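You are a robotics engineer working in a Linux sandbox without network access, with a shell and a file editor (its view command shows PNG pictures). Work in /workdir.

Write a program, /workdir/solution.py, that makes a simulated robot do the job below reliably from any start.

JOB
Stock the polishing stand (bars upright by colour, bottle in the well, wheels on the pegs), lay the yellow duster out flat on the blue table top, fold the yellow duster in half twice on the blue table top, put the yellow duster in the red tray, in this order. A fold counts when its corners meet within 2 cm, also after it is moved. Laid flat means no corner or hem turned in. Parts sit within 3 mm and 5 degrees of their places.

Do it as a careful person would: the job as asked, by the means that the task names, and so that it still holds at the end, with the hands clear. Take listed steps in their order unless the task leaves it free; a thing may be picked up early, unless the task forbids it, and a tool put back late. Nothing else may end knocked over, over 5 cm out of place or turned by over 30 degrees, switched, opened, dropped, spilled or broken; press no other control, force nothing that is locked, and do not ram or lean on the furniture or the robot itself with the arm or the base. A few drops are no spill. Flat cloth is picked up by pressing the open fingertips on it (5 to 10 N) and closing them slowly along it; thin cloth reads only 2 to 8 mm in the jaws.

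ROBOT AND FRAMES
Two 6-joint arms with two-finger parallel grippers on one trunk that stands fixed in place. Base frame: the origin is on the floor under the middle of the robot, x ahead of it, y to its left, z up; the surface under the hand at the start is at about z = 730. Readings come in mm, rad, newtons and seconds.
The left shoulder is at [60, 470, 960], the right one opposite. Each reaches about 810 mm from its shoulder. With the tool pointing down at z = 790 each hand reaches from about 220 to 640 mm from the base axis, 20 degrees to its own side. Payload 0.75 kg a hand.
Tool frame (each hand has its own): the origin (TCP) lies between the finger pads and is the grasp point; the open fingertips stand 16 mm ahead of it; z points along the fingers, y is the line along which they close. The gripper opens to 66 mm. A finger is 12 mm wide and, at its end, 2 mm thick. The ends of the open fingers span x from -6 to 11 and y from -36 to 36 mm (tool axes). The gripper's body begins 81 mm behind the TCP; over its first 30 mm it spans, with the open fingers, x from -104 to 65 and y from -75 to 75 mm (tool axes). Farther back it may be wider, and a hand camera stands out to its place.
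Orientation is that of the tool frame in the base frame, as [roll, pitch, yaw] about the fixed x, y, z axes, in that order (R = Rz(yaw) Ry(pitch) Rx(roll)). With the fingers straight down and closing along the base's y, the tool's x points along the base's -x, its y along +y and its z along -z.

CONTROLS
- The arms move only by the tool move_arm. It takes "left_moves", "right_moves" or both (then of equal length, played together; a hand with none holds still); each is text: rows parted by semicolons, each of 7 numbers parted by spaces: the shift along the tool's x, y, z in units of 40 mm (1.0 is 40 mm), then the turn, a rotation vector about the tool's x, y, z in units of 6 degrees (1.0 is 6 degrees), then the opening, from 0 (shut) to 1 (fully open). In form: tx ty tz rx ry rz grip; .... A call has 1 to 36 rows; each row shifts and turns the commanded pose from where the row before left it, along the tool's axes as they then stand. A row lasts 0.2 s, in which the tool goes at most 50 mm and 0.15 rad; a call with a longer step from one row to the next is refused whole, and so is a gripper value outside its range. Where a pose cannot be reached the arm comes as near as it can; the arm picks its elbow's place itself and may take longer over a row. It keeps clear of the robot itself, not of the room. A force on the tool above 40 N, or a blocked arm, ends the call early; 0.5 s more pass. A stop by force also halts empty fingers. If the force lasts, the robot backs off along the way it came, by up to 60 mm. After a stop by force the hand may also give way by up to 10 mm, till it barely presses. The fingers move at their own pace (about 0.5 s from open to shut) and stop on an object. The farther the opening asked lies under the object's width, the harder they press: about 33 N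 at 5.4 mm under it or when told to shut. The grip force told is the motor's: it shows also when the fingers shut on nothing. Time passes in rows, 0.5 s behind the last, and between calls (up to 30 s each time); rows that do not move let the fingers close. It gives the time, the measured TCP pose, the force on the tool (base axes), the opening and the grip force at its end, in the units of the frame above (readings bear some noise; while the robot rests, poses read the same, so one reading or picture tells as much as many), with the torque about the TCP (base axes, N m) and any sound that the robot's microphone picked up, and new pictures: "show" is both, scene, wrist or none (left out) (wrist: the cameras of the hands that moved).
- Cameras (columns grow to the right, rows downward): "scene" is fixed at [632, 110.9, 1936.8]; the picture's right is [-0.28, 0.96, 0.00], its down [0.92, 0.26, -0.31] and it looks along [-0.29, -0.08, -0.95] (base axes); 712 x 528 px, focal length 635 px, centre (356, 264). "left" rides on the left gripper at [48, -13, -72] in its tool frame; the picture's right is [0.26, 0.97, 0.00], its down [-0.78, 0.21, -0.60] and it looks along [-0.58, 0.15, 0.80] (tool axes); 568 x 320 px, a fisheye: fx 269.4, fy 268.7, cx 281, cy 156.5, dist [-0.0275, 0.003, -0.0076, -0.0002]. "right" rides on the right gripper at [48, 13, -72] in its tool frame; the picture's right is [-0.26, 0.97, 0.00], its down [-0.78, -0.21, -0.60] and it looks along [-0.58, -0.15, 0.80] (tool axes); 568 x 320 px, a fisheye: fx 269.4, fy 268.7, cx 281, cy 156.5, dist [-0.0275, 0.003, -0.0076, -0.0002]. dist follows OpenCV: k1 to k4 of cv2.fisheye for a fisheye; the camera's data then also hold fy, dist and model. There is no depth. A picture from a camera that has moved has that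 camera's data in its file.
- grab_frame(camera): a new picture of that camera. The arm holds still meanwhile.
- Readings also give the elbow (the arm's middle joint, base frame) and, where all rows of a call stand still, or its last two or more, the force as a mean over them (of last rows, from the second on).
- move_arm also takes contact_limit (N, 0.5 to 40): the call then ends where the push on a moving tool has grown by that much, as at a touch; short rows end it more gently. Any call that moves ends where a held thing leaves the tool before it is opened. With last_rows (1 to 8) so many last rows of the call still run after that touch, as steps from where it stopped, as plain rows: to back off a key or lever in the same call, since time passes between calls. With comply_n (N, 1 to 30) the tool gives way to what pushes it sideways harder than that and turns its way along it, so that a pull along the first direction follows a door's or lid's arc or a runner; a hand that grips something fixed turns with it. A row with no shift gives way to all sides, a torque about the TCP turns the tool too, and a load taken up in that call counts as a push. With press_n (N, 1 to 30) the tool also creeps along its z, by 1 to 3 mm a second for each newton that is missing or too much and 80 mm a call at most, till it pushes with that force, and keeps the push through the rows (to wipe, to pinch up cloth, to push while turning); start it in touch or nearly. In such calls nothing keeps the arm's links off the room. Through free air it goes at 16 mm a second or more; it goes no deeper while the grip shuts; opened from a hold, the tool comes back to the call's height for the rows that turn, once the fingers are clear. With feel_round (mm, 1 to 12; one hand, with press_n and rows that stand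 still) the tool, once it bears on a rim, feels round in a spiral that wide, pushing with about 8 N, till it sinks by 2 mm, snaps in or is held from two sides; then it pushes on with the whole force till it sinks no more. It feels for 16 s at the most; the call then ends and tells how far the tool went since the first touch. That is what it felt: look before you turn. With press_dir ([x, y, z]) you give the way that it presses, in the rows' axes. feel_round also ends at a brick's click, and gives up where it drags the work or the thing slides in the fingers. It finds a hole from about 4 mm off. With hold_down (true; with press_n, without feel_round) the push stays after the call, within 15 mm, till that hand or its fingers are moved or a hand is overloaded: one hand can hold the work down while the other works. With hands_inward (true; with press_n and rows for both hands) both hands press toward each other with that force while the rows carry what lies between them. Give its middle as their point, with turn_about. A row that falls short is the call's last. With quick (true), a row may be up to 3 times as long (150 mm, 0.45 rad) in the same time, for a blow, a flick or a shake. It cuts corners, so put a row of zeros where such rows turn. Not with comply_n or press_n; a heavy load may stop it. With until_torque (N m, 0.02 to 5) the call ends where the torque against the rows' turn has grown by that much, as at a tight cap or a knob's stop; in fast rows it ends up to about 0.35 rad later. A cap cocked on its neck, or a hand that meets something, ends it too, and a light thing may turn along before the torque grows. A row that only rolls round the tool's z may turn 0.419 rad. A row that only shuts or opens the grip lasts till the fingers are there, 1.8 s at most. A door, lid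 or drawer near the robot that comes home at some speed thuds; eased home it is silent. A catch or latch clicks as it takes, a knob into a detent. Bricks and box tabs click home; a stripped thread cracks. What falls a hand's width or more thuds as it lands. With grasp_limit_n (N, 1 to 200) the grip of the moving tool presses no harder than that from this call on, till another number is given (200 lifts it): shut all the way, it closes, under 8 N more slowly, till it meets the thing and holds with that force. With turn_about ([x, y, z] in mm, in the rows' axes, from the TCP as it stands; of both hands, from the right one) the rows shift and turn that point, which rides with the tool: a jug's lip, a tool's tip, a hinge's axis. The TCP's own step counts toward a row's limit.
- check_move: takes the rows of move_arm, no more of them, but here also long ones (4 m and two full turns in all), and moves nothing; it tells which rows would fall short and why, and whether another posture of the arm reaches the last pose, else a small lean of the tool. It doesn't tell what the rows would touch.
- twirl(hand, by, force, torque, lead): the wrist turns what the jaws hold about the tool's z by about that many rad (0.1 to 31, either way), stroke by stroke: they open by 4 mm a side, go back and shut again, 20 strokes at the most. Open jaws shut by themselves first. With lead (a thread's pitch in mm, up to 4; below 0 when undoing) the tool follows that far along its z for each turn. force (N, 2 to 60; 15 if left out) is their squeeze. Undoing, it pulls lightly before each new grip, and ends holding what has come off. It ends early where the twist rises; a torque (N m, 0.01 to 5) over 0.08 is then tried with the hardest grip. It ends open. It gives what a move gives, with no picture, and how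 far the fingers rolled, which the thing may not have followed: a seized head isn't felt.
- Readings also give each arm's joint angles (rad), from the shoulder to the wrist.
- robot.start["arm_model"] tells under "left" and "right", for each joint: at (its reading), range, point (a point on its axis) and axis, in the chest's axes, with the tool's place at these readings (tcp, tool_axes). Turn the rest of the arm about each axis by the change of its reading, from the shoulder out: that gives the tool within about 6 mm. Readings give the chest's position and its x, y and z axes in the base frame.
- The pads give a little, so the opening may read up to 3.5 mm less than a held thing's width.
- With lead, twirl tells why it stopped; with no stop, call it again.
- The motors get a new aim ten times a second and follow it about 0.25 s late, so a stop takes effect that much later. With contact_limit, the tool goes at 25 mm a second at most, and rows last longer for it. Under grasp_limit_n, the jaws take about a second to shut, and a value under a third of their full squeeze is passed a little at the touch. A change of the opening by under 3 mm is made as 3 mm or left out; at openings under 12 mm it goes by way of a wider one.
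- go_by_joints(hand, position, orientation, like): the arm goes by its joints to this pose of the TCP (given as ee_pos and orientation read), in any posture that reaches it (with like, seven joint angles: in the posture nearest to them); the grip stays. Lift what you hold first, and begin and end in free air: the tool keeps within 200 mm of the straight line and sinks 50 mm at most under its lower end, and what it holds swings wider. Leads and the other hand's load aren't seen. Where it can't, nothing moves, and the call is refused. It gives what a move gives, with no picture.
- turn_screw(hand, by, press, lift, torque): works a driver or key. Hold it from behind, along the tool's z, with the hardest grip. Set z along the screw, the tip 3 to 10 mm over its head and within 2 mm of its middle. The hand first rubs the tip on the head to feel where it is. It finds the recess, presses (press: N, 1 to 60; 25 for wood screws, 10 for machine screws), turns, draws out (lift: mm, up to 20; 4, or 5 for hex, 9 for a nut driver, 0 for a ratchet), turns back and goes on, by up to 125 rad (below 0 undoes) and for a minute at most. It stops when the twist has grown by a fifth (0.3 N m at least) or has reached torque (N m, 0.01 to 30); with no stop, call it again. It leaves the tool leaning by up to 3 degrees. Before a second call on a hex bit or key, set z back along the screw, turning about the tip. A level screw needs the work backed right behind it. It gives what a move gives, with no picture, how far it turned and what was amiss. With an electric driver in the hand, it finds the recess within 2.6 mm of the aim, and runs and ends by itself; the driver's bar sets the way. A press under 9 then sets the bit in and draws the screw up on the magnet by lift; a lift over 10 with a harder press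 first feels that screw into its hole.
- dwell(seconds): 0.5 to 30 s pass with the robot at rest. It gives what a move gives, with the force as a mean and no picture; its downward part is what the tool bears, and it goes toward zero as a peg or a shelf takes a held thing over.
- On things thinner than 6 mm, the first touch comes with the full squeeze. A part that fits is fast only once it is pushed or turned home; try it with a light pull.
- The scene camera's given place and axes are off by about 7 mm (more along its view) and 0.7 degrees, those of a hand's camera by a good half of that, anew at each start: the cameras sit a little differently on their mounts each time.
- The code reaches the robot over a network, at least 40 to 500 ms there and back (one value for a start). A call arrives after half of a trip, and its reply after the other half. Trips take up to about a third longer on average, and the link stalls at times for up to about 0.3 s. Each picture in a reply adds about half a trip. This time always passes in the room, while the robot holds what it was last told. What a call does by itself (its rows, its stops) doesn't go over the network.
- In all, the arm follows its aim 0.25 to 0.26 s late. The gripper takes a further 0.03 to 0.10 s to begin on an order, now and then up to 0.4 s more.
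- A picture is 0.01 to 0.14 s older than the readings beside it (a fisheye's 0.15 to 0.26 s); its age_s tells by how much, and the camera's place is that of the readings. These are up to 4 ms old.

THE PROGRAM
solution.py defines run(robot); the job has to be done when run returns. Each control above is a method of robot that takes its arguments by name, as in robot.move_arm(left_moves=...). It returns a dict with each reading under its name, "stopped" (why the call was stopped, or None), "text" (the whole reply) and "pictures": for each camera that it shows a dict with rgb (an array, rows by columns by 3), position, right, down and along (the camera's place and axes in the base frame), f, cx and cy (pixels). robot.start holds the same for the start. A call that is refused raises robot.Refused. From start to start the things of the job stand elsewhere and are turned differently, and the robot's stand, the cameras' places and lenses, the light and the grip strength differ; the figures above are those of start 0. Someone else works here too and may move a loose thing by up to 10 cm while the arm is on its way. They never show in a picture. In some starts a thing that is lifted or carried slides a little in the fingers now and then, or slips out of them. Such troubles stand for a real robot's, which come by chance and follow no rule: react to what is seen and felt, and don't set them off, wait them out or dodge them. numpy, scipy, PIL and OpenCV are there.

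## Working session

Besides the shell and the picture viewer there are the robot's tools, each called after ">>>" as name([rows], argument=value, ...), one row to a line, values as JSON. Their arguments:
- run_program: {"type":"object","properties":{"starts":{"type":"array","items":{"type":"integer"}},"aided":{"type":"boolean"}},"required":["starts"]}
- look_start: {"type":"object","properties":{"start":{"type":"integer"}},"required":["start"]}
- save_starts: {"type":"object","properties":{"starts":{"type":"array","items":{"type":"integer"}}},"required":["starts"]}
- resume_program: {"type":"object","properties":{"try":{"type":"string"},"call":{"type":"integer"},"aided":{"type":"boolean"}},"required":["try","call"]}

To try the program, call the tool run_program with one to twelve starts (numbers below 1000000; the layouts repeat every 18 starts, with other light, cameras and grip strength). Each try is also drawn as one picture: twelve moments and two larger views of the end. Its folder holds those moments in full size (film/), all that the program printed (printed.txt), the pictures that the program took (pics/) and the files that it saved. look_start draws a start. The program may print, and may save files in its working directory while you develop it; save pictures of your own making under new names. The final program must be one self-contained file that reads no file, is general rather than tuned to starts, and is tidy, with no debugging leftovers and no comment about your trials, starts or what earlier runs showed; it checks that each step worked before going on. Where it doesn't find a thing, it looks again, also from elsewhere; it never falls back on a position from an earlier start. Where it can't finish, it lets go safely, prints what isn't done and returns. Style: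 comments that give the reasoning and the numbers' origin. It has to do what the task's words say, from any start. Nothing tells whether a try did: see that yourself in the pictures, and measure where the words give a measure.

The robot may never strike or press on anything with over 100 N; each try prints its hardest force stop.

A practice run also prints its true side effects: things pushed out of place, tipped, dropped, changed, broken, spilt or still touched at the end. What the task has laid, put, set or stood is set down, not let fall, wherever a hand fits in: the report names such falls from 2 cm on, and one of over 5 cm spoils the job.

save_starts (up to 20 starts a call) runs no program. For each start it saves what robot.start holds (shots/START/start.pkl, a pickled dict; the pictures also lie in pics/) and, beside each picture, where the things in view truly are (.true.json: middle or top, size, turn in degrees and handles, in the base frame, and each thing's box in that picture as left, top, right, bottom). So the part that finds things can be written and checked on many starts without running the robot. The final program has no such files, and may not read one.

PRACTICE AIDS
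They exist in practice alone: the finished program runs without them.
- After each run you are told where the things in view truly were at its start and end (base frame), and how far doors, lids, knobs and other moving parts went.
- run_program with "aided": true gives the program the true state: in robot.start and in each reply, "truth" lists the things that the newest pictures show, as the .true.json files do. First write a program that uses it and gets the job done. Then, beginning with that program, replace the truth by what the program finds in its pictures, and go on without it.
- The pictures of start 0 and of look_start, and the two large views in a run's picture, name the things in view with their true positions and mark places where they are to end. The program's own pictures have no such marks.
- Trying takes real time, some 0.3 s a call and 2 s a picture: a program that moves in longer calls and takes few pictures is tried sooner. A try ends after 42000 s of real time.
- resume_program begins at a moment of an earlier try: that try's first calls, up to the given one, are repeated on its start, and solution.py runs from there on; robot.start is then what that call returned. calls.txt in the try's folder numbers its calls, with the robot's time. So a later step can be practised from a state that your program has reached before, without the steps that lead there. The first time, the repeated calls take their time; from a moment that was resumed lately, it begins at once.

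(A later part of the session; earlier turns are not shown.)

```bash
cd /workdir/sim && ls && cat r5.py && cat r3.py && cat rig.py 2>/dev/null | head -120
```

```text
MUJOCO_LOG.TXT
a.txt
an.py
b.txt
cl.py
cl_mj.py
e0.py
e1.py
e2.py
e3.py
e4.py
e5.py
err1.txt
err2.txt
j1.log
j1.py
j10.log
j10.py
j11.log
j11.py
j12.py
j13.py
j2.log
j2.py
j3.log
j3.py
j4.log
j4.py
j5.log
j5.py
j5a.log
j6.log
j6.py
j7.log
j7.py
j8.log
j8.py
j9.log
j9.py
q1.py
q2.py
r1.py
r2.py
r3.py
r4.py
r5.py
rig.py
st
sweep.py
"""fold 1 onto the rim on the model"""
from r1 import *
import os
H=lib.HALF
LAYS={'now':[(155,H+14,25),(155,H-7,25),None,(94,110,25),(61,81,25),(28,48,25),(3,23,25),(0,20,25)],
 'step':[(155,H+14,25),(155,H-7,25),None,(140,120,25),(82,116,25),(52,94,25),(25,62,25),(3,25,25),(0,20,25)],
 'zip':[(155,H+14,25),(155,H-7,45),None,(110,112,50),(70,85,50),(35,52,45),(3,23,30),(0,20,25)],
 'go':[(165,H+14,25),(165,H+4,25),None,(94,110,25),(61,81,25),(28,48,25),(3,23,25),(0,20,25)],
}
def hung(k):
    g=np.random.default_rng(k); mu=round(g.uniform(.6,1.1),2); P=dict(c=round(g.uniform(15,21)),yld=85,mut=mu,muc=mu,mur=round(g.uniform(.35,.8),2),thick=2.2); r=Rig('163_start109/ck249.pkl',**P); w,s=r.w,r.s; r.park()
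    F=r.F=s.x0*1000@rot_z(k%2*np.pi/2).T; u=np.abs(F[:,0]); end=np.array([322,w.tray.p[1]-105+24-H+g.uniform(-3,3)]); s.th[:]=0; s.rest=g.normal(0,14*DEG,len(s.rest))
    for a in np.linspace(0,1.5,5): s.setX(np.c_[F[:,0]*np.cos(a),F[:,1],-u*np.sin(a)]); s.bend()
    s.setX(np.c_[np.sign(F[:,0])*np.interp(u,(0,24,48),(0,1.4,3)),F[:,1],-u]+(end[0]+70,end[1]-50,H+26+13)); s.bend(); w.rolls=dict(left=0,right=0)
    for a,sd in zip(w.arms,(1,-1)):
        q=max(reaching(a,np.r_[end+(70,-50+sd*133),730+H+26],-sd*np.pi/2,0),key=lambda q:min(.1,a.room(q))-.01*abs(1+q.R[2,2])); r.fly(a,q,opening=0); s.put(a.name,q.p-Z,q.R,5.5); s.clamp(a.name); r.held[a.name]=5.5; a.width=3
    s.P['air']=15; s.row({},0.6); s.P['air']=.5; r.end=end; return r,P
def trial(k,name,film):
    r,P=hung(k); w=r.w; r.view=dict(az=75,el=20,scale=1.3,centre=np.r_[r.end+(90,110),85],size=(300,260)); r.every=2 if film is not None else 0
    L=LAYS[name]; i=L.index(None); last=(*((tips(w.left)+tips(w.right))/2),0)
    for part,speed in ((L[:i],15),(L[i+1:],22)):
        S=paced([last,*((*at(r.end+(q[0],q[3] if len(q)>3 else 0),q[1]+q[2]/2),q[2]/266) for q in part)],speed); last=S[-1]; r.film=[]
        with contextlib.redirect_stdout(io.StringIO()): w.bear({a:w.carried(a,[reaching(a,q[:3]+sd*133*np.array((0,np.cos(q[3]),np.sin(q[3]))),-sd*np.pi/2,0) for q in S],0) for a,sd in zip(w.arms,(1,-1))})
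    X=r.s.X(); v=lambda a,b:X[norm(r.F[:,:2]-(a,b)).argmin()]; f=lambda d:','.join('%d'%x for x in d)
    if film is not None: film+=r.film[:5]
    return P,'%s R %s L %s'%(name,f(v(146,-146)-v(-146,-146)),f(v(146,146)-v(-146,146)))
if __name__=='__main__':
    film=[] if len(sys.argv)>3 else None
    for k in eval(sys.argv[1]):
        o=[trial(k,n,film) for n in sys.argv[2].split(',')]; P=o[0][0]; print(k,P['c'],P['mut'],P['mur'],' | '.join(x[1] for x in o),round(time.time()-T0),flush=True)
    if film: show(film,10,.5,out='/workdir/v/%s.png'%sys.argv[3])
"""scoop variants on the model"""
from r2 import *
def packet(k,over):
    r,P=strip(k,'163_start121/ck230.pkl'); f='st/pk%d_%d.pkl'%(k,over); lib.K['over']=over
    if not os.path.exists(f):
        with contextlib.redirect_stdout(io.StringIO()): r.w.fold_second(r.w.duster())
        r.park(); r.s.row({},0.4); pickle.dump(r.s.save(),open(f,'wb'))
    r.s.load(pickle.load(open(f,'rb'))); r.s.row({},0.1); return r,P
def vert(r,a,b): return r.s.X()[norm(r.F[:,:2]-(a,b)).argmin()]
def lay(r): return [round(float(vert(r,*q)[1]-vert(r,-146,-146)[1])) for q in ((146,-146),(146,146),(-146,146))]
def heights(r): return [round(float(vert(r,-73,b)[2])) for b in (-24.3,0,24.3,48.6)]
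if __name__=='__main__':
    film=[]
    for k in eval(sys.argv[1]):
        for over in eval(sys.argv[2]):
            r,P=packet(k,over); print(k,over,P['c'],P['mut'],heights(r),lay(r),round(time.time()-T0),flush=True)
"""the program's own motions on the model"""
from cl import *
from dry import *
import lib,dry
Z=np.array([0,0,730.])
def cloth_truth(*a): pass
lib.cloth_truth=cloth_truth
def outline(X,tri):
    im=np.zeros((1000,900),np.uint8)
    for t in tri: cv2.fillConvexPoly(im,np.rint((X[t,:2]+(0,300))*8).astype(np.int32),1,shift=3)
    P=gaussian_filter1d(max(cv2.findContours(im,cv2.RETR_EXTERNAL,cv2.CHAIN_APPROX_NONE)[0],key=len)[:,0]-(0,300.),2.0,axis=0,mode='wrap')
    if cross(P,np.roll(P,-1,0)).sum()<0: P=P[::-1]
    c=Cloth.__new__(Cloth); a=np.r_[0,np.cumsum(norm(P-np.roll(P,-1,0)))]
    c.outline=np.array([np.interp(np.arange(0,a[-1],STEP),a[:-1],x) for x in P.T]).T; c.area=cross(P,np.roll(P,-1,0)).sum()/2
    c.middle=mask_pixels(im).mean(0)-(0,300); c.free=np.ones(len(c.outline),bool); return c
def draw(s,X=None,az=35,el=28,scale=1.5,centre=None,size=(420,300),hands=True):
    X=s.X() if X is None else X; c=(X.min(0)+X.max(0))/2 if centre is None else centre; e=np.array([np.cos(az*DEG)*np.cos(el*DEG),np.sin(az*DEG)*np.cos(el*DEG),np.sin(el*DEG)]); r=unit(np.cross(UP,e)); u=np.cross(e,r)
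    pr=lambda P:np.c_[(P-c)@r*scale+size[0]/2,-(P-c)@u*scale+size[1]/2,(P-c)@e]; V=pr(X); im=np.full((size[1],size[0],3),(120,140,170),np.uint8); zb=np.full(im.shape[:2],-1e9); L=unit(np.array([.3,-.4,.85]))
    for t in s.tri:
        A=V[t]; x0,y0=np.floor(A[:,:2].min(0)).astype(int).clip(0); x1,y1=np.minimum(np.ceil(A[:,:2].max(0)).astype(int)+1,size); M=np.c_[A[:,:2],np.ones(3)]
        if x1<=x0 or y1<=y0 or abs(np.linalg.det(M))<1: continue
        yy,xx=np.mgrid[y0:y1,x0:x1]; b=np.dstack([xx,yy,np.ones_like(xx)])@np.linalg.inv(M); z=b@A[:,2]; m=(b.min(2)>=-1e-6)&(z>zb[y0:y1,x0:x1])
        n=unit(np.cross(X[t[1]]-X[t[0]],X[t[2]]-X[t[0]])); col=np.array((250,215,60) if n@e>0 else (250,150,70))*(0.62+0.38*(n@L)*np.sign(n@e))
        zb[y0:y1,x0:x1][m]=z[m]; im[y0:y1,x0:x1][m]=(col*np.where(b.min(2)[m]<0.025,0.8,1)[:,None]).astype(np.uint8)
    for k,i in enumerate([0,N*(N-1),N*N-1,N-1]): q=tuple(V[i,:2].astype(int).tolist()); cv2.circle(im,q,2,(255,0,255),-1); cv2.putText(im,str(k),(q[0]+3,q[1]),0,.35,(120,0,120),1)
    for n in s.aim if hands else ():
        p,R,w=s.hand(n)
        for side in (1,-1): cv2.polylines(im,[pr(p+np.array([(-9,side*w/2,-24),(-1.4,side*w/2,16),(8.2,side*w/2,16),(14,side*w/2,-24)])@R.T)[:,:2].astype(np.int32)],False,(0,0,0),1)
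    return im
class Rig:
    def __init__(r,ck='109_start54/ck236.pkl',**k):
        w=r.w=restore('/workdir/runs/'+ck); s=r.s=Sim(tray=w.tray.p[:2],**k); r.held={}; r.film=[]; r.every=0; r.count=0; r.view={}
        w.play=r.play; w.hold_still=r.still; w.press=r.press; w.fly=r.fly; w.park=r.park; w.duster=lambda h=0: outline(s.X(),s.tri); w.look=lambda *a:None; w.rig=r
    def flat(r,turn=0,yaw=0.,shift=(0,0),seed=0,noise=0.):
        s=r.s; s.setX(s.x0*1000@rot_z(turn*np.pi/2+yaw).T+(*(r.w.bed+shift),1.3)); s.rest=np.random.default_rng(seed).normal(0,noise*DEG,len(s.rest)); s.th[:]=0; r.park(); s.row({},0.3)
    def crease(r,corner,kind,angle):
        """a set that makes a corner stand up"""
        s=r.s; ij=np.array(np.divmod(s.H[:,:2],N)).transpose(1,2,0); d=np.abs(ij-[(0,0),(N-1,0),(N-1,N-1),(0,N-1)][corner]); k=d.sum(2)
        if corner%2: s.rest[(k==kind).all(1)]=angle*DEG
        else: s.rest[(d.max(2)==kind).all(1)]=0.8*angle*DEG; s.rest[(d[...,0]==d[...,1]).all(1)&(d.max((1,2))<=kind)]=0*angle*DEG
    def snap(r,**k): r.film.append(draw(r.s,**{**r.view,**k}))
    def park(r,*arms):
        for a in arms or r.w.arms: r.s.put(a.name,np.array([0,1000. if a.name=='left' else -1000,500]),DOWN,66); a.width=a.opening=66; r.s.pins.pop(a.name,None); r.held.pop(a.name,None)
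    def fly(r,arm,goal,opening=None,**k):
        arm.width=arm.opening=arm.opening if opening is None else opening; r.s.put(arm.name,goal.p-Z,goal.R,arm.width); arm.read_q=arm.solve(goal)-arm.offset
    def press(r,arm,force,way):
        s,n,P=r.s,arm.name,arm.pose; w=s.hand(n)[2]; U=s.under(n,P.p-Z,P.R,w); tipz=[(P.p-Z+P.R@(x,side*(w/2+1),16))[2] for side in (1,-1) for x in (-1.4,8.2)]
        if n in r.held: U=[(side,o,[h for h in hits if h[0]<z+1]) for (side,o,hits),z in zip(U,tipz)]
        gaps=np.array([z-(1+1.5*len(h) if h else 0) for z,(_,_,h) in zip(tipz,U)]); P=P.raised(-gaps.min()); gaps-=gaps.min()
        items=[(t,b,P.R.T@(o+(0,0,1.2+1.9*i)-P.p+Z)-(0,side*w/2,0),side) for k,(side,o,hits) in enumerate(U) if gaps[k//2*2:k//2*2+2].min()<1.6 for i,(_,t,b) in enumerate(hits) if r.all_layers or i==len(hits)-1]
        for k in (0,2):
            if not U[k][2] and not U[k+1][2]: s.ext[n]=U[k][0]
        s.row({n:(P.p-Z,P.R,s.aim[n][2]*1000)},0.15); s.fix(n,items); s.row({},0.1); arm.read_q=arm.solve(P)-arm.offset; r.held.pop(n,None)
    all_layers=True
    def still(r,openings,rows=1,**o): r.play({a:[a.pose]*rows for a in openings},{a:np.resize(v,rows) for a,v in openings.items()},pressing=True)
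    def play(r,paths,openings=None,pressing=False,**o):
        s=r.s; count=max(map(len,paths.values())); s.lag=not pressing and not openings and all(a.name in r.held for a in paths)
        for a in paths:
            if not pressing and a.name not in r.held: s.pins.pop(a.name,None)
        for i in range(count):
            goals={}; shut=[]
            for a,path in paths.items():
                P=path[min(i,len(path)-1)]; ws=np.atleast_1d((openings or {}).get(a,a.opening)); wd=ws[min(i,len(ws)-1)]; n=a.name
                if wd>0 and n in r.held: r.held.pop(n); s.pins.pop(n,None)
                if wd==0 and a.opening>0: shut.append(a)
                a.opening=wd; a.width=wd if n not in r.held else a.width; goals[n]=(P.p-Z,P.R,8. if a in shut else r.held.get(n,wd)); a.read_q=a.solve(P)-a.offset
            idle=not s.pins and np.abs(s.v).max()<30*s.P['dt'] and all(g[0][2]-25>s.X()[:,2].max() and s.hand(n)[0][2]-25>s.X()[:,2].max() for n,g in goals.items())
            if idle:
                for n,g in goals.items(): s.put(n,*g)
                continue
            s.kick=0
            for a in paths:
                if pressing and i<2 and a.name in s.pins and a.name not in r.held and goals[a.name][2]<s.hand(a.name)[2]:
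                    p,R,wd=s.hand(a.name); L=(s.X()-p)@R; s.kick=s.kick+25*((np.abs(L[:,0]-3.4)<26)&(np.abs(L[:,1])<wd/2-10))
            s.row(goals); s.kick=0
            for a in shut:
                k=s.clamp(a.name); a.width=1+1.3*k if k else 0; r.held[a.name]=2.5*k+0.5; s.aim[a.name][2]=r.held[a.name]/1000
            r.count+=1
            if r.every and r.count%r.every==0: r.snap()
        if s.lag: s.row({},0.5); s.lag=False
    def report(r,tag=''):
        r.park(); r.s.row({},0.4); c=r.w.duster(); m,ahead,size=c.frame(); C=r.s.corners(); local=np.c_[(C[:,:2]-m)@np.array([ahead,left_of(ahead)]).T,C[:,2]]
        g=[(round(norm(C[i]-C[j])),round(norm((C[i]-C[j])[:2]))) for i in range(4) for j in range(i) if norm(C[i]-C[j])<120]
        print('=',tag,np.round(local).astype(int).tolist(),'top',round(r.s.X()[:,2].max()),'GAP',g if len(g)<3 else np.max(g,0),np.round(size),'t %.0f'%(time.time()-T0),flush=True); return c
T0=time.time()
```

```bash
cd /workdir && cp -r src src_old14 && python3 - <<'E'
p='src/80_fold.py'; s=open(p).read()
a=s.index('    def into_tray(self, cloth):'); b=s.index('    def in_tray(self, cloth):')
s=s[:a]+'''    def scoop(self, fold, ahead, height, pitch):
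        """Shut the slanting jaws on a fold. The lower fingertip slides in under it at this height, and the upper one
        comes straight down on its crest; any other way it would pull the top layer along."""
        arm, out, widths = self.left, np.r_[left_of(ahead), 0], np.r_[GAPE + 4, closing(GAPE + 4, 4)]
        path = [gaping(tips_at(at(fold, height) + (gap * np.cos(pitch) - CREST) * out, angle_of(ahead), -8 * DEG, -pitch), gap)
                for gap in widths.clip(13)]
        note("scoop", height, min(map(arm.room, path)), self.obstacles().clearance(path[0](hand_points(44))), self.obstacles().clearance(path[-1](hand_points(6))))
        self.fly(arm, path[0].raised(60), opening=widths[0])
        self.go(arm, path[0].raised(4), speed=15)
        self.settle({arm: path[0]})
        if K["spy"]: wpeek(self, "before")  # dbg
        self.play({arm: path[1:]}, {arm: widths[1:]})
        if K["spy"]: wpeek(self, "held")  # dbg

    def into_tray(self, cloth):
        """Take the packet by its second fold, which bulges so that a slanting finger slides under it, and draw it
        over the rim into the tray. Hung up, its layers would shift on each other."""
        arm, (middle, ahead, _) = self.left, cloth.frame()
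        for height, pitch in SCOOPS:
            self.scoop(cloth.edge(middle, left_of(ahead), 15), ahead, height, pitch * DEG)
            if holding(arm):
                break
            self.let_go(arm)
        self.check_hold(arm)
        way, heading = self.tray.R[:2, 1], self.tray.yaw / DEG
        end = self.tray.p[:2] + (HALF / 2 - 8) * way
        stations = [(at(tips(arm)[:2] + 12 * way, 40), angle_of(ahead) / DEG, -8, pitch)]
        stations += [(at(end - step * way, height), heading, -8, trail)
                     for step, height, trail in ((170, 70, 30), (70, 70, 28), (15, 36, 28), (0, 15, 25))]
        if K["spy"]: self.bear({arm: gliding(arm, stations[:2], 14)}); wpeek(self, "lifted"); stations = stations[2:]  # dbg
        self.bear({arm: gliding(arm, stations, 14)})
        if K["spy"]: wpeek(self, "laid")  # dbg
        self.let_go(arm)

'''+s[b:]
s=s.replace('''SCOOP = 19.0                            # a finger that goes deeper under the packet pushes its layers along
''','''CREST = 26.0                            # the second fold's bulge is highest so far inside its outline
# Height and slant in degrees of the finger that is to get under that bulge: just clear of the table, then scraping on it.
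SCOOPS = [(3.0, 42), (1.0, 42), (-1.0, 32)]
''')
open(p,'w').write(s)
E
./b.sh main_g; grep -n "def hovering" -A8 src/45_room.py; sed -n 1,78p src/45_room.py; cat sim/r2.py | head -40
```

```text
# ---------------------------------------------------------------- keeping the hand clear

TIP_X = 3.4                             # the middle of the fingertips along the tool's x
FLIGHT = 105.0                          # over the table; the tallest thing, the bottle in its well, is 86


def spaced(*ranges):
    return np.array(list(itertools.product(*(np.linspace(a, b, int((b - a) / 14) + 2) if b > a else [a]
                                             for a, b in ranges))))


# The gripper's body as described, and a box round the camera.
HAND_BODY = np.vstack([spaced((-104, 65), (-75, 75), (-81, -81)), spaced((30, 72), (-34, 34), (-61, -61)),
                       spaced((72, 72), (-34, 34), (-110, -75)), spaced((65, 65), (-75, 75), (-125, -95)),
                       spaced((-104, -104), (-40, 40), (-125, -95)), spaced((45, 45), (-40, 40), (-200, -140))])


def hand_points(width):
    """Points on the hand in the tool frame. The fingers widen and thicken from their tips on."""
    fingers = [(x, side * (width / 2 + out), TIP - up) for up in range(0, 76, 6) for side in (-1, 1)
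               for x in (-1.4 - 0.19 * up, 8.2 + 0.15 * up) for out in (0.0, 2 + 0.6 * up)]
    return np.vstack([fingers, HAND_BODY])


class Columns:
    """Obstacles as upright columns: (pose, half sizes, rounding, top over the table) each."""

    def __init__(self, columns):
        self.middles = np.array([pose.p[:2] for pose, *_ in columns])
        self.turns = np.exp(-1j * np.array([pose.yaw for pose, *_ in columns]))
        self.halves, self.radii, self.tops = (np.array([column[k] for column in columns], float) for k in (1, 2, 3))

    def clearance(self, points):
        local = ((points[:, None, :2] - self.middles) @ (1, 1j)) * self.turns
        dx, dy = np.abs(local.real) - self.halves[:, 0], np.abs(local.imag) - self.halves[:, 1]
        aside = np.hypot(dx.clip(0), dy.clip(0)) + np.maximum(dx, dy).clip(None, 0) - self.radii
        over = points[:, 2:] - TABLE_Z - self.tops
        return (np.hypot(aside.clip(0), over.clip(0)) + np.maximum(aside, over).clip(None, 0)).min()


class Pilot(Finder):
    """Moves the hands between the things."""

    def obstacles(self, but=None):
        stand = self.stand
        columns = [(on_table(PLATFORM_X - 500, 0), (500, 590), 0, PLATFORM_Z - TABLE_Z),
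                   (self.table * Pose((TABLE_HALF[0] + 470, 0, 0)), (500, 2000), 0, 2000),    # the wall's rails
                   (stand * Pose((np.mean(RACK[:2]), np.mean(RACK[2:]), 0)),
                    (np.ptp(RACK[:2]) / 2, np.ptp(RACK[2:]) / 2), 0, RACK_TOP),
                   (stand * Pose((*WELL, 0)), (0, 0), WELL_RADIUS, RACK_TOP)]
        columns += [(stand * Pose((*peg, 0)), (0, 0), 5, PEG_TOP) for peg in PEGS]
        columns += [(self.tray * Pose(R=rot_z(k * np.pi / 2)) * Pose((TRAY_HALF - 3, 0, 0)), (3, TRAY_HALF), 0, TRAY_RIM)
                    for k in range(4)]
        for part in self.loose + self.seated:
            if part is but:
                continue
            top = part.points[:, 2].max() - TABLE_Z
            if part.upright and part.kind != "bar":
                columns.append((part.pose, (0, 0), SHAPES[part.kind][:, 0].max(), top))
            else:
                (x, y), size, angle = cv2.minAreaRect(part.points[:, :2].astype(np.float32))
                columns.append((on_table(x, y, angle * DEG), np.divide(size, 2), 0, top))
        return Columns(columns)

    def fly(self, arm, goal, load=np.zeros((0, 3)), opening=None, but=None):
        """Swing to a goal, by the lowest arc that keeps the hand and its load (tool frame) clear."""
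        columns, here = self.obstacles(but), arm.pose
        points = np.vstack([hand_points(max(arm.width, opening or 0)), load])
        enough = min(15.0, columns.clearance(here(points)) - 3, columns.clearance(goal(points)) - 3)
        ways = []
        for height in (0, FLIGHT + 10, FLIGHT + 50, FLIGHT + 100):
            a, b = (pose.raised(max(0.0, TABLE_Z + height - pose(points)[:, 2].min())) for pose in (here, goal))
            path = (line(here, a) if a.p[2] > here.p[2] else []) + arm.swing(b, a)
            path += line(b, goal) if b.p[2] > goal.p[2] else []
            ways.append((min(columns.clearance(pose(points)) for pose in path), path))
            if ways[-1][0] > enough:
                break
        return self.play({arm: max(ways, key=lambda way: way[0])[1]}, None if opening is None else {arm: opening})
"""scoop on the model"""
from r1 import *
import os
def packet(k):
    r,P=strip(k,'163_start121/ck230.pkl'); f='st/pk%d.pkl'%k
    if not os.path.exists(f):
        with contextlib.redirect_stdout(io.StringIO()): r.w.fold_second(r.w.duster())
        r.park(); r.s.row({},0.4); pickle.dump(r.s.save(),open(f,'wb'))
    r.s.load(pickle.load(open(f,'rb'))); r.s.row({},0.1); return r,P
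def ends(r):
    X=r.s.X(); F=r.F; return [round(np.mean(X[(F[:,1]>140)&(sd*F[:,0]>20),1])-np.mean(X[(F[:,1]<-140)&(sd*F[:,0]>20),1])) for sd in (-1,1)]
def section(r,y0):
    X=r.s.X(); F=r.F; im=np.full((130,260,3),255,np.uint8); pr=lambda P:np.c_[(P[:,1]-y0)*2+190,125-P[:,2]*2].astype(np.int32)
    for sd,col in ((-1,(200,0,0)),(1,(0,0,200))):
        i=np.flatnonzero(np.abs(F[:,0]-sd*73)<2); i=i[np.argsort(F[i,1])]; cv2.polylines(im,[pr(X[i])],False,col,1,cv2.LINE_AA); cv2.circle(im,tuple(pr(X[i])[6].tolist()),3,col,-1)
    p,R,w=r.s.hand('left')
    for side in (1,-1): cv2.polylines(im,[pr(p+np.array([(3,side*w/2,-24),(3,side*w/2,16),(3,side*(w/2+2),16),(3,side*(w/2+20),-24)])@R.T)],False,(0,0,0),1)
    return im
if __name__=='__main__':
    film=[]
    for k in eval(sys.argv[1]):
        r,P=packet(k); w=r.w; y0=r.s.X()[:,1].max(); r.every=1; log=[]
        def snap(): r.film.append(section(r,y0)); log.append(ends(r))
        r.snap=snap; snap()
        try:
            with contextlib.redirect_stdout(io.StringIO()): w.into_tray(w.duster())
        except Lost: print('lost')
        print(P,log[0],log[8:22:2],log[-1],time.time()-T0); film+=[r.film[i] for i in (0,8,11,13,15,17)]
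    show(film,6,1,out='/workdir/v/%s.png'%sys.argv[2])
```

```bash
cd /workdir && grep -n "def hovering" -A6 src/*.py; cat > sim/r6.py <<'E'
"""the program's scoop and drag on the model"""
from r3 import *
film=[]
for k,over in eval(sys.argv[1]):
    r,P=packet(k,over); w=r.w; l0=lay(r); h0=heights(r); log=[]
    lib.K['spy']=True; lib.wpeek=lambda w,tag:(log.append((tag,w.left.width,lay(r))),film.append(section(r,r.s.X()[:,1].max())))
    try:
        with contextlib.redirect_stdout(io.StringIO()): w.into_tray(w.duster())
    except Lost: print('lost')
    r.park(); r.s.row({},0.3)
    print(k,over,h0,l0,log,lay(r),round(time.time()-T0),flush=True)
show(film,6,0.85,out='/workdir/v/a.png')
E
ls sim/st | head -50; cd sim; timeout 500 python3 r6.py "[(k,3) for k in range(6)]"
```

```text
src/50_stock.py:34:def hovering(tool, height):
src/50_stock.py-35-    """The tool drawn back along the fingers till their tips are so high over the table."""
src/50_stock.py-36-    tips = tool((TIP_X, 0, TIP))[2] - TABLE_Z
src/50_stock.py-37-    return tool.backed(max(0.0, height - tips) / -tool.R[2, 2])
src/50_stock.py-38-
src/50_stock.py-39-
src/50_stock.py-40-class Seat:
0.pkl
1.pkl
10.pkl
11.pkl
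2.pkl
3.pkl
4.pkl
5.pkl
6.pkl
7.pkl
8.pkl
9.pkl
b2.pkl
b3.pkl
b6.pkl
b7.pkl
b8.pkl
b9.pkl
h0.pkl
h1.pkl
h10.pkl
h11.pkl
h2.pkl
h3.pkl
h4.pkl
h5.pkl
h6.pkl
h7.pkl
h8.pkl
h9.pkl
pk0.pkl
pk0_0.pkl
pk0_12.pkl
pk0_6.pkl
pk11.pkl
pk11_0.pkl
pk11_12.pkl
pk11_6.pkl
pk12_-4.pkl
pk12_12.pkl
pk12_4.pkl
pk15_-4.pkl
pk15_12.pkl
pk15_4.pkl
pk16_-4.pkl
pk16_12.pkl
pk16_4.pkl
pk19_-4.pkl
pk19_12.pkl
pk19_4.pkl
0 3 [1, 3, 14, 10] [-4, -4, 52] [('before', np.float64(44.0), [-4, -4, 52]), ('held', 0, [-4, -4, 51]), ('before', np.float64(44.0), [-4, -4, 51]), ('held', 3.6, [-4, -4, 51]), ('lifted', 3.6, [-4, -4, 52]), ('laid', 3.6, [-15, -15, 47])] [-15, -15, 47] 19Traceback (most recent call last):
  File "/workdir/sim/r6.py", line 5, in <module>
    r,P=packet(k,over); w=r.w; l0=lay(r); h0=heights(r); log=[]
        ~~~~~~^^^^^^^^
  File "/workdir/sim/r3.py", line 6, in packet
    with contextlib.redirect_stdout(io.StringIO()): r.w.fold_second(r.w.duster())
                                                    ~~~~~~~~~~~~~~~^^^^^^^^^^^^^^
  File "/workdir/dev/lib.py", line 2481, in fold_second
    self.check_hold(arm)
    ~~~~~~~~~~~~~~~^^^^^
  File "/workdir/dev/lib.py", line 1944, in check_hold
    raise Lost
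lib.Lost
```

```bash
cd /workdir/sim; ls st | grep pk | tr '\n' ' '; timeout 500 python3 r6.py "[(11,0),(11,6),(12,4),(15,4),(16,4),(19,4),(12,-4),(15,12)]" | sed 's/np.float64//g'
```

```text
0.pkl 1.pkl 10.pkl 11.pkl 2.pkl 3.pkl 4.pkl 5.pkl 6.pkl 7.pkl 8.pkl 9.pkl b2.pkl b3.pkl b6.pkl b7.pkl b8.pkl b9.pkl h0.pkl h1.pkl h10.pkl h11.pkl h2.pkl h3.pkl h4.pkl h5.pkl h6.pkl h7.pkl h8.pkl h9.pkl pk0.pkl pk0_0.pkl pk0_12.pkl pk0_3.pkl pk0_6.pkl pk11.pkl pk11_0.pkl pk11_12.pkl pk11_6.pkl pk12_-4.pkl pk12_12.pkl pk12_4.pkl pk15_-4.pkl pk15_12.pkl pk15_4.pkl pk16_-4.pkl pk16_12.pkl pk16_4.pkl pk19_-4.pkl pk19_12.pkl pk19_4.pkl pk2.pkl pk20_-4.pkl pk20_12.pkl pk20_4.pkl pk23_-4.pkl pk23_12.pkl pk23_4.pkl pk3_0.pkl pk3_12.pkl pk3_6.pkl pk4.pkl pk5.pkl pk5_0.pkl pk5_12.pkl pk5_6.pkl pk6.pkl pk6_0.pkl pk6_12.pkl pk6_6.pkl pk7.pkl pk8_0.pkl pk8_12.pkl pk8_6.pkl pk9.pkl 11 0 [1, 2, 15, 12] [-4, -1, 6] [('before', (44.0), [-4, -1, 6]), ('held', 0, [-4, -1, 5]), ('before', (44.0), [-4, -1, 6]), ('held', 3.6, [-4, -2, 4]), ('lifted', 3.6, [-4, -2, -1]), ('laid', 3.6, [3, 2, 27])] [11, 11, 33] 10
lost
11 6 [1, 2, 15, 12] [-4, -2, 6] [('before', (44.0), [-4, -2, 6]), ('held', 0, [-4, -2, 5]), ('before', (44.0), [-4, -2, 5]), ('held', 0, [-4, -2, 5]), ('before', (44.0), [-4, -2, 6]), ('held', 0, [-4, -2, 6])] [-4, -2, 6] 18
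12 4 [1, 1, 17, 39] [-1, -2, 160] [('before', (44.0), [-1, -2, 163]), ('held', 2.3, [-1, -2, 156]), ('lifted', 2.3, [-1, -2, 114]), ('laid', 2.3, [-1, -2, 100])] [-3, -6, 91] 28
15 4 [1, 2, 12, 9] [-3, -3, 3] [('before', (44.0), [-3, -3, 3]), ('held', 6.2, [-3, -4, 1]), ('lifted', 6.2, [-3, -4, 1]), ('laid', 6.2, [-5, -8, -4])] [-5, -8, -4] 36
16 4 [1, 5, 16, 12] [-3, -3, 4] [('before', (44.0), [-3, -3, 4]), ('held', 6.2, [-3, -4, 3]), ('lifted', 6.2, [-3, -4, 2]), ('laid', 6.2, [-12, -10, -4])] [-12, -10, -3] 44
19 4 [1, 4, 15, 12] [-3, -2, 5] [('before', (44.0), [-3, -2, 5]), ('held', 6.2, [-3, -3, 1]), ('lifted', 6.2, [-3, -3, 1]), ('laid', 6.2, [-8, -7, -4])] [-8, -7, -1] 55
12 -4 [1, 1, 13, 35] [-5, -17, 130] [('before', (44.0), [-5, -17, 130]), ('held', 2.3, [-5, -18, 130]), ('lifted', 2.3, [-5, -22, 101]), ('laid', 2.3, [-29, -30, 116])] [-38, -40, 85] 63
15 12 [1, 3, 11, 8] [-3, -3, 2] [('before', (44.0), [-3, -3, 2]), ('held', 6.2, [-3, -4, -1]), ('lifted', 6.2, [-3, -4, -1]), ('laid', 6.2, [-6, -3, -2])] [-6, -3, -1] 73
```

```bash
cd /workdir; grep -h -E "LAYERS (fold_second|into_tray|finish)" runs/164_*/out.txt | cut -d']' -f2; cd dev; python3 - <<'E'
import pickle
d=pickle.load(open('/workdir/runs/164_start132/v282.pkl','rb'))
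print([t for t in d['truth'] if 'duster' in t['name']])
E
grep -h SURVEY /workdir/runs/163_*/out.txt | wc -l; cat raw.py crop.py
```

```text
 LAYERS fold_second 7,-2,9 3,-17,7 -3,-7,9 top 27
 LAYERS into_tray 6,0,7 0,-15,6 -6,-5,7 top 35
 LAYERS finish0 4,1,11 1,-4,5 -6,-4,11 top 37
 LAYERS finish1 5,-2,5 1,-3,3 -6,-3,6 top 50
 LAYERS finish2 4,-5,3 1,-6,5 -6,-7,8 top 42
 LAYERS finish3 3,-1,3 -1,-3,4 -8,-4,7 top 43
 LAYERS fold_second 7,0,2 14,-19,13 8,-12,11 top 21
 LAYERS into_tray 5,-2,2 15,-3,11 7,5,10 top 26
 LAYERS finish0 5,-2,2 14,-4,11 6,5,9 top 26
 LAYERS finish1 5,-2,2 14,-3,11 6,5,10 top 22
 LAYERS finish2 4,-2,2 9,-9,11 -4,3,8 top 26
 LAYERS finish3 4,-3,2 9,-12,9 0,-2,8 top 25
 LAYERS fold_second 0,0,0 87,247,-2 -37,136,31 top 45
 LAYERS into_tray 0,0,0 87,247,-2 -37,136,31 top 45
 LAYERS finish0 0,0,0 87,247,-2 -37,136,31 top 45
 LAYERS finish1 0,0,0 87,247,-2 -37,136,31 top 45
 LAYERS finish2 0,0,0 87,247,-2 -37,136,31 top 45
 LAYERS finish3 0,0,0 87,247,-2 -37,136,31 top 45
 LAYERS fold_second 0,-2,3 -3,-3,6 -8,6,7 top 25
 LAYERS into_tray 1,-3,3 -3,-4,6 -7,5,6 top 24
 LAYERS into_tray 0,-2,3 -3,-3,6 -7,6,6 top 24
 LAYERS into_tray 0,-2,3 -4,-3,6 -8,6,6 top 24
 LAYERS into_tray 0,-2,3 -3,-4,6 -7,6,6 top 24
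 LAYERS fold_second 8,-6,1 15,-9,3 -4,2,5 top 25
 LAYERS into_tray 6,-6,1 14,-7,3 -1,17,5 top 26
 LAYERS finish0 6,-6,1 14,-7,3 0,12,5 top 27
 LAYERS finish1 6,-4,1 13,-4,2 -3,6,5 top 23
 LAYERS finish2 6,-4,1 13,-4,2 -3,6,5 top 23
 LAYERS finish3 5,-5,1 13,-5,3 -3,8,5 top 23
 LAYERS fold_second 2,3,0 5,-5,10 -1,4,10 top 16
 LAYERS into_tray 1,-1,1 3,-4,13 1,16,8 top 23
 LAYERS finish0 1,0,1 3,-4,12 0,21,7 top 20
 LAYERS finish1 -1,-177,-93 35,-177,-92 -18,-70,39 top 241
 LAYERS finish2 -81,-138,-94 -32,-142,-93 -100,-14,26 top 231
[{'name': 'yellow duster', 'centre': [370.0, 132.0, 735.0], 'corners': [[292.0, 204.0, 731.0], [294.0, 58.0, 732.0], [440.0, 60.0, 734.0], [437.0, 211.0, 731.0]], 'top_z': 755.0, 'own_corners': [[437.0, 59.0, 737.0], [432.0, 68.0, 738.0], [440.0, 62.0, 731.0], [440.0, 60.0, 734.0]], 'lies_open': 0.27}]
45
"""python3 dev/raw.py cols scale run:nums : raw pictures (scene cropped round the cloth)"""
import sys; sys.path.insert(0,'/workdir/dev')
from off import *
ims=[];labels=[]
for a in sys.argv[3:]:
    run,nums=a.split(':'); d=glob.glob('/workdir/runs/%s*'%run)[0]
    fs=sorted(glob.glob(d+'/v*.pkl')) if nums=='all' else [d+'/v%03d.pkl'%int(n) for n in nums.split(',')]
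    for f in fs:
        v=load(f); labels.append(run+' '+f[-7:-4]); im=img(v)
        for t in v.truth or []:
            if t['name']=='yellow duster':
                for k,c in enumerate(t['own_corners']):
                    u=v.project(np.array(c)); dots(im,u,r=2); cv2.putText(im,str(k),(int(u[0])+4,int(u[1])-3),0,.4,(255,0,255),1)
        if v.name=='scene':
            tx,ty=v.d['given']['table'][:2]; u=v.project(np.array([380,ty,800.])).astype(int)
            x0=int(np.clip(u[0]-190,0,712-380)); y0=int(np.clip(u[1]-107,0,528-214)); im=cv2.resize(im[y0:y0+214,x0:x0+380],(568,320),interpolation=cv2.INTER_CUBIC)
        ims.append(im)
show(ims,int(sys.argv[1]),float(sys.argv[2]),labels)
"""python3 dev/crop.py cols scale x0,x1,y0,y1 run:nums"""
import sys; sys.path.insert(0,'/workdir/dev')
from off import *
x0,x1,y0,y1=map(int,sys.argv[3].split(',')); ims=[]; labels=[]
for a in sys.argv[4:]:
    run,nums=a.split(':')
    for n in nums.split(','):
        im=load('/workdir/runs/%s/v%03d.pkl'%(run,int(n))).rgb[y0:y1,x0:x1].astype(float); ims.append(np.ascontiguousarray((im*230/np.percentile(im,99)).clip(0,255).astype(np.uint8))); labels.append(run.split('start')[-1]+' '+n)
show(ims,int(sys.argv[1]),float(sys.argv[2]),labels)
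```

```bash
cd /workdir; sed -i '/^        finish(w)$/d' dev/main_g.py; ./b.sh main_g; python3 -c "import ast;ast.parse(open('solution.py').read())"
```

```text
(no output)
```

>>> run_program(starts=[144,145,146,147,148,151,152,154,156,157,158,161], aided=true)

```text
start 144: the program ran to its end; ended at 730 s after 302 calls; force stops 0; side effects: none; picture: runs/165_start144/film.png
truly, at the start (base frame, mm): compound bar middle [380.0, -221.0, 766.0], turned -118.0 degrees; compound bar middle [386.0, -277.0, 766.0], turned 44.0 degrees; compound bar middle [316.0, 28.0, 766.0], turned 109.0 degrees; felt wheel middle [332.0, -69.0, 739.0], turned 58.0 degrees; felt wheel middle [305.0, -216.0, 739.0], turned 76.0 degrees; felt wheel middle [303.0, -331.0, 739.0], turned 110.0 degrees; polish bottle middle [433.0, -380.0, 770.0], turned -48.0 degrees; yellow duster middle [505.0, 97.0, 750.0], its own corners [[527.0, 59.0, 731.0], [508.0, -37.0, 733.0], [458.0, 104.0, 799.0], [561.0, 197.0, 731.0]], 30% lying open; blue table top top [492.0, 80.0, 730.0], turned 90.0 degrees; red tray top [450.0, 375.0, 734.0], turned 90.0 degrees; red tray middle [450.0, 375.0, 742.0], turned -90.0 degrees
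truly, at the end (base frame, mm): compound bar middle [562.0, -141.0, 774.0], turned 90.0 degrees; compound bar middle [563.0, -201.0, 774.0], turned 90.0 degrees; compound bar middle [563.0, -261.0, 774.0], turned 90.0 degrees; felt wheel middle [500.0, -230.0, 747.0], turned 13.0 degrees; felt wheel middle [500.0, -146.0, 747.0], turned 51.0 degrees; felt wheel middle [500.0, -314.0, 747.0], turned 99.0 degrees; polish bottle middle [560.0, -330.0, 778.0], turned -1.0 degrees; yellow duster middle [449.0, 392.0, 741.0], its own corners [[508.0, 303.0, 735.0], [492.0, 321.0, 750.0], [491.0, 373.0, 742.0], [509.0, 302.0, 736.0]], 27% lying open; blue table top top [492.0, 80.0, 730.0], turned 90.0 degrees; red tray top [450.0, 380.0, 734.0], turned 89.0 degrees; brown spares box left lid wing middle [332.0, -685.0, 731.0], turned to 0.0 degrees (shut 90.0, open 0.0); white tray middle [192.0, 682.0, 740.0], turned 0.0 degrees; brown spares box lid middle [428.0, -688.0, 731.0], turned to 0.0 degrees (shut 90.0, open 0.0); brown spares box lid flap middle [428.0, -586.0, 731.0], turned to 0.0 degrees (shut 90.0, open 0.0); brown spares box left back ear middle [322.0, -795.0, 731.0], turned to 0.0 degrees (shut 90.0, open 0.0); clothes brush middle [202.0, 870.0, 778.0], turned 14.0 degrees
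truly, parts that move: brown spares box left lid wing turns from 90 (shut) to 0 (open) degrees: 0 at the start, 0 to 0 on the way, 0 at the end; brown spares box lid flap turns from 90 (shut) to 0 (open) degrees: 0 at the start, 0 to 0 on the way, 0 at the end; brown spares box lid turns from 90 (shut) to 0 (open) degrees: 0 at the start, 0 to 0 on the way, 0 at the end; brown spares box left back ear turns from 90 (shut) to 0 (open) degrees: 0 at the start, 0 to 0 on the way, 0 at the end; brown spares box right lid wing turns from 90 (shut) to 0 (open) degrees: 0 at the start, 0 to 0 on the way, 0 at the end; brown spares box back wall turns from 90 (shut) to 0 (open) degrees: -0 at the start, -0 to -0 on the way, -0 at the end; brown spares box left side turns from 90 (shut) to 0 (open) degrees: 0 at the start, 0 to 0 on the way, 0 at the end

start 145: the program ran to its end; ended at 816 s after 343 calls; force stops 0; side effects: none; picture: runs/165_start145/film.png
truly, at the start (base frame, mm): compound bar middle [346.0, -251.0, 766.0], turned -25.0 degrees; compound bar middle [393.0, -380.0, 766.0], turned -12.0 degrees; compound bar middle [450.0, -95.0, 766.0], turned 85.0 degrees; felt wheel middle [331.0, -138.0, 739.0], turned 109.0 degrees; felt wheel middle [269.0, -234.0, 739.0], turned -90.0 degrees; felt wheel middle [272.0, -318.0, 739.0], turned 6.0 degrees; polish bottle middle [459.0, -450.0, 770.0], turned 62.0 degrees; yellow duster middle [494.0, 43.0, 746.0], its own corners [[521.0, 17.0, 731.0], [486.0, -81.0, 769.0], [434.0, 42.0, 763.0], [547.0, 149.0, 731.0]], 29% lying open; blue table top top [442.0, 30.0, 730.0], turned 90.0 degrees; red tray top [400.0, 325.0, 734.0], turned 90.0 degrees; red tray middle [400.0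, 325.0, 742.0], turned -90.0 degrees
truly, at the end (base frame, mm): compound bar middle [512.0, -192.0, 774.0], turned -90.0 degrees; compound bar middle [512.0, -253.0, 774.0], turned 90.0 degrees; compound bar middle [512.0, -312.0, 774.0], turned 89.0 degrees; felt wheel middle [450.0, -196.0, 747.0], turned 69.0 degrees; felt wheel middle [450.0, -280.0, 747.0], turned -78.0 degrees; felt wheel middle [450.0, -365.0, 747.0], turned 0.0 degrees; polish bottle middle [509.0, -380.0, 778.0], turned 108.0 degrees; yellow duster middle [501.0, 88.0, 743.0], its own corners [[493.0, 68.0, 733.0], [452.0, 141.0, 731.0], [441.0, 188.0, 740.0], [478.0, -53.0, 735.0]], 30% lying open; blue table top top [442.0, 30.0, 730.0], turned 90.0 degrees; red tray top [400.0, 325.0, 734.0], turned 90.0 degrees; brown spares box left lid wing middle [282.0, -735.0, 731.0], turned to 0.0 degrees (shut 90.0, open 0.0); brown spares box lid flap middle [378.0, -637.0, 731.0], turned to 0.0 degrees (shut 90.0, open 0.0); white tray middle [142.0, 632.0, 740.0], turned 0.0 degrees; brown spares box lid middle [378.0, -738.0, 731.0], turned to 0.0 degrees (shut 90.0, open 0.0); clothes brush middle [152.0, 820.0, 778.0], turned 14.0 degrees; brown spares box left back ear middle [272.0, -845.0, 731.0], turned to 0.0 degrees (shut 90.0, open 0.0)
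truly, parts that move: brown spares box left lid wing turns from 90 (shut) to 0 (open) degrees: 0 at the start, 0 to 0 on the way, 0 at the end; brown spares box lid flap turns from 90 (shut) to 0 (open) degrees: 0 at the start, 0 to 0 on the way, 0 at the end; brown spares box lid turns from 90 (shut) to 0 (open) degrees: 0 at the start, 0 to 0 on the way, 0 at the end; brown spares box left back ear turns from 90 (shut) to 0 (open) degrees: 0 at the start, 0 to 0 on the way, 0 at the end; brown spares box right lid wing turns from 90 (shut) to 0 (open) degrees: 0 at the start, 0 to 0 on the way, 0 at the end; brown spares box back wall turns from 90 (shut) to 0 (open) degrees: -0 at the start, -0 to -0 on the way, -0 at the end

start 146: the program ran to its end; ended at 1001 s after 382 calls; force stops 0; side effects: none; picture: runs/165_start146/film.png
truly, at the start (base frame, mm): compound bar middle [365.0, -97.0, 766.0], turned -58.0 degrees; compound bar middle [350.0, -277.0, 766.0], turned -146.0 degrees; compound bar middle [358.0, 100.0, 766.0], turned -93.0 degrees; felt wheel middle [356.0, 11.0, 739.0], turned 157.0 degrees; felt wheel middle [262.0, -129.0, 739.0], turned -120.0 degrees; felt wheel middle [262.0, -318.0, 739.0], turned -33.0 degrees; polish bottle middle [355.0, -344.0, 770.0], turned -60.0 degrees; yellow duster middle [482.0, 165.0, 745.0], its own corners [[507.0, 137.0, 731.0], [481.0, 27.0, 754.0], [413.0, 162.0, 759.0], [507.0, 285.0, 731.0]], 32% lying open; blue table top top [442.0, 130.0, 730.0], turned 90.0 degrees; red tray top [400.0, 425.0, 734.0], turned 90.0 degrees; red tray middle [400.0, 425.0, 742.0], turned -90.0 degrees
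truly, at the end (base frame, mm): compound bar middle [511.0, -93.0, 774.0], turned -90.0 degrees; compound bar middle [512.0, -153.0, 774.0], turned -90.0 degrees; compound bar middle [512.0, -212.0, 774.0], turned -90.0 degrees; felt wheel middle [450.0, -179.0, 747.0], turned 109.0 degrees; felt wheel middle [450.0, -264.0, 747.0], turned 31.0 degrees; felt wheel middle [451.0, -96.0, 747.0], turned 118.0 degrees; polish bottle middle [511.0, -280.0, 778.0], turned -19.0 degrees; yellow duster middle [396.0, 433.0, 738.0], its own corners [[464.0, 367.0, 747.0], [467.0, 364.0, 738.0], [467.0, 359.0, 736.0], [463.0, 368.0, 735.0]], 26% lying open; blue table top top [442.0, 130.0, 730.0], turned 90.0 degrees; red tray top [400.0, 428.0, 734.0], turned 90.0 degrees; brown spares box left lid wing middle [282.0, -635.0, 731.0], turned to 0.0 degrees (shut 90.0, open 0.0); brown spares box lid middle [378.0, -638.0, 731.0], turned to 0.0 degrees (shut 90.0, open 0.0); brown spares box left back ear middle [272.0, -745.0, 731.0], turned to 0.0 degrees (shut 90.0, open 0.0); brown spares box lid flap middle [378.0, -537.0, 731.0], turned to 0.0 degrees (shut 90.0, open 0.0); brown spares box back wall middle [378.0, -745.0, 731.0], turned to -0.0 degrees (shut 90.0, open 0.0); white tray middle [142.0, 732.0, 740.0], turned 0.0 degrees
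truly, parts that move: brown spares box left lid wing turns from 90 (shut) to 0 (open) degrees: 0 at the start, 0 to 0 on the way, 0 at the end; brown spares box lid turns from 90 (shut) to 0 (open) degrees: 0 at the start, 0 to 0 on the way, 0 at the end; brown spares box left back ear turns from 90 (shut) to 0 (open) degrees: 0 at the start, 0 to 0 on the way, 0 at the end; brown spares box lid flap turns from 90 (shut) to 0 (open) degrees: 0 at the start, 0 to 0 on the way, 0 at the end; brown spares box back wall turns from 90 (shut) to 0 (open) degrees: -0 at the start, -0 to -0 on the way, -0 at the end; brown spares box right lid wing turns from 90 (shut) to 0 (open) degrees: 0 at the start, 0 to 0 on the way, 0 at the end

start 147: the program ran to its end; ended at 833 s after 352 calls; force stops 0; side effects: none; picture: runs/165_start147/film.png
truly, at the start (base frame, mm): compound bar middle [408.0, 40.0, 766.0], turned 84.0 degrees; compound bar middle [397.0, -142.0, 766.0], turned -137.0 degrees; compound bar middle [400.0, 148.0, 766.0], turned -72.0 degrees; felt wheel middle [334.0, 76.0, 739.0], turned -101.0 degrees; felt wheel middle [392.0, -36.0, 739.0], turned 82.0 degrees; felt wheel middle [315.0, -138.0, 739.0], turned 66.0 degrees; polish bottle middle [335.0, -211.0, 770.0], turned -4.0 degrees; yellow duster middle [527.0, 267.0, 745.0], its own corners [[549.0, 228.0, 731.0], [515.0, 124.0, 733.0], [478.0, 260.0, 764.0], [602.0, 371.0, 731.0]], 30% lying open; blue table top top [493.0, 230.0, 730.0], turned 90.0 degrees; red tray top [450.0, 525.0, 734.0], turned 90.0 degrees; red tray middle [450.0, 525.0, 742.0], turned -90.0 degrees
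truly, at the end (base frame, mm): compound bar middle [562.0, 9.0, 774.0], turned 89.0 degrees; compound bar middle [562.0, -52.0, 774.0], turned -89.0 degrees; compound bar middle [563.0, -112.0, 774.0], turned -90.0 degrees; felt wheel middle [500.0, 5.0, 747.0], turned -136.0 degrees; felt wheel middle [500.0, -164.0, 747.0], turned 50.0 degrees; felt wheel middle [500.0, -79.0, 747.0], turned 29.0 degrees; polish bottle middle [561.0, -180.0, 778.0], turned 4.0 degrees; yellow duster middle [378.0, 223.0, 733.0], its own corners [[524.0, 360.0, 731.0], [496.0, 67.0, 733.0], [309.0, 82.0, 732.0], [328.0, 366.0, 731.0]], 81% lying open; blue table top top [493.0, 230.0, 730.0], turned 90.0 degrees; red tray top [450.0, 525.0, 734.0], turned 90.0 degrees; brown spares box left back ear middle [322.0, -645.0, 731.0], turned to 0.0 degrees (shut 90.0, open 0.0); brown spares box left lid wing middle [332.0, -535.0, 731.0], turned to 0.0 degrees (shut 90.0, open 0.0); brown spares box left side middle [321.0, -757.0, 731.0], turned to 0.0 degrees (shut 90.0, open 0.0); brown spares box back wall middle [428.0, -645.0, 731.0], turned to -0.0 degrees (shut 90.0, open 0.0); brown spares box lid middle [428.0, -538.0, 731.0], turned to 0.0 degrees (shut 90.0, open 0.0); red tray middle [450.0, 525.0, 742.0], turned -90.0 degrees
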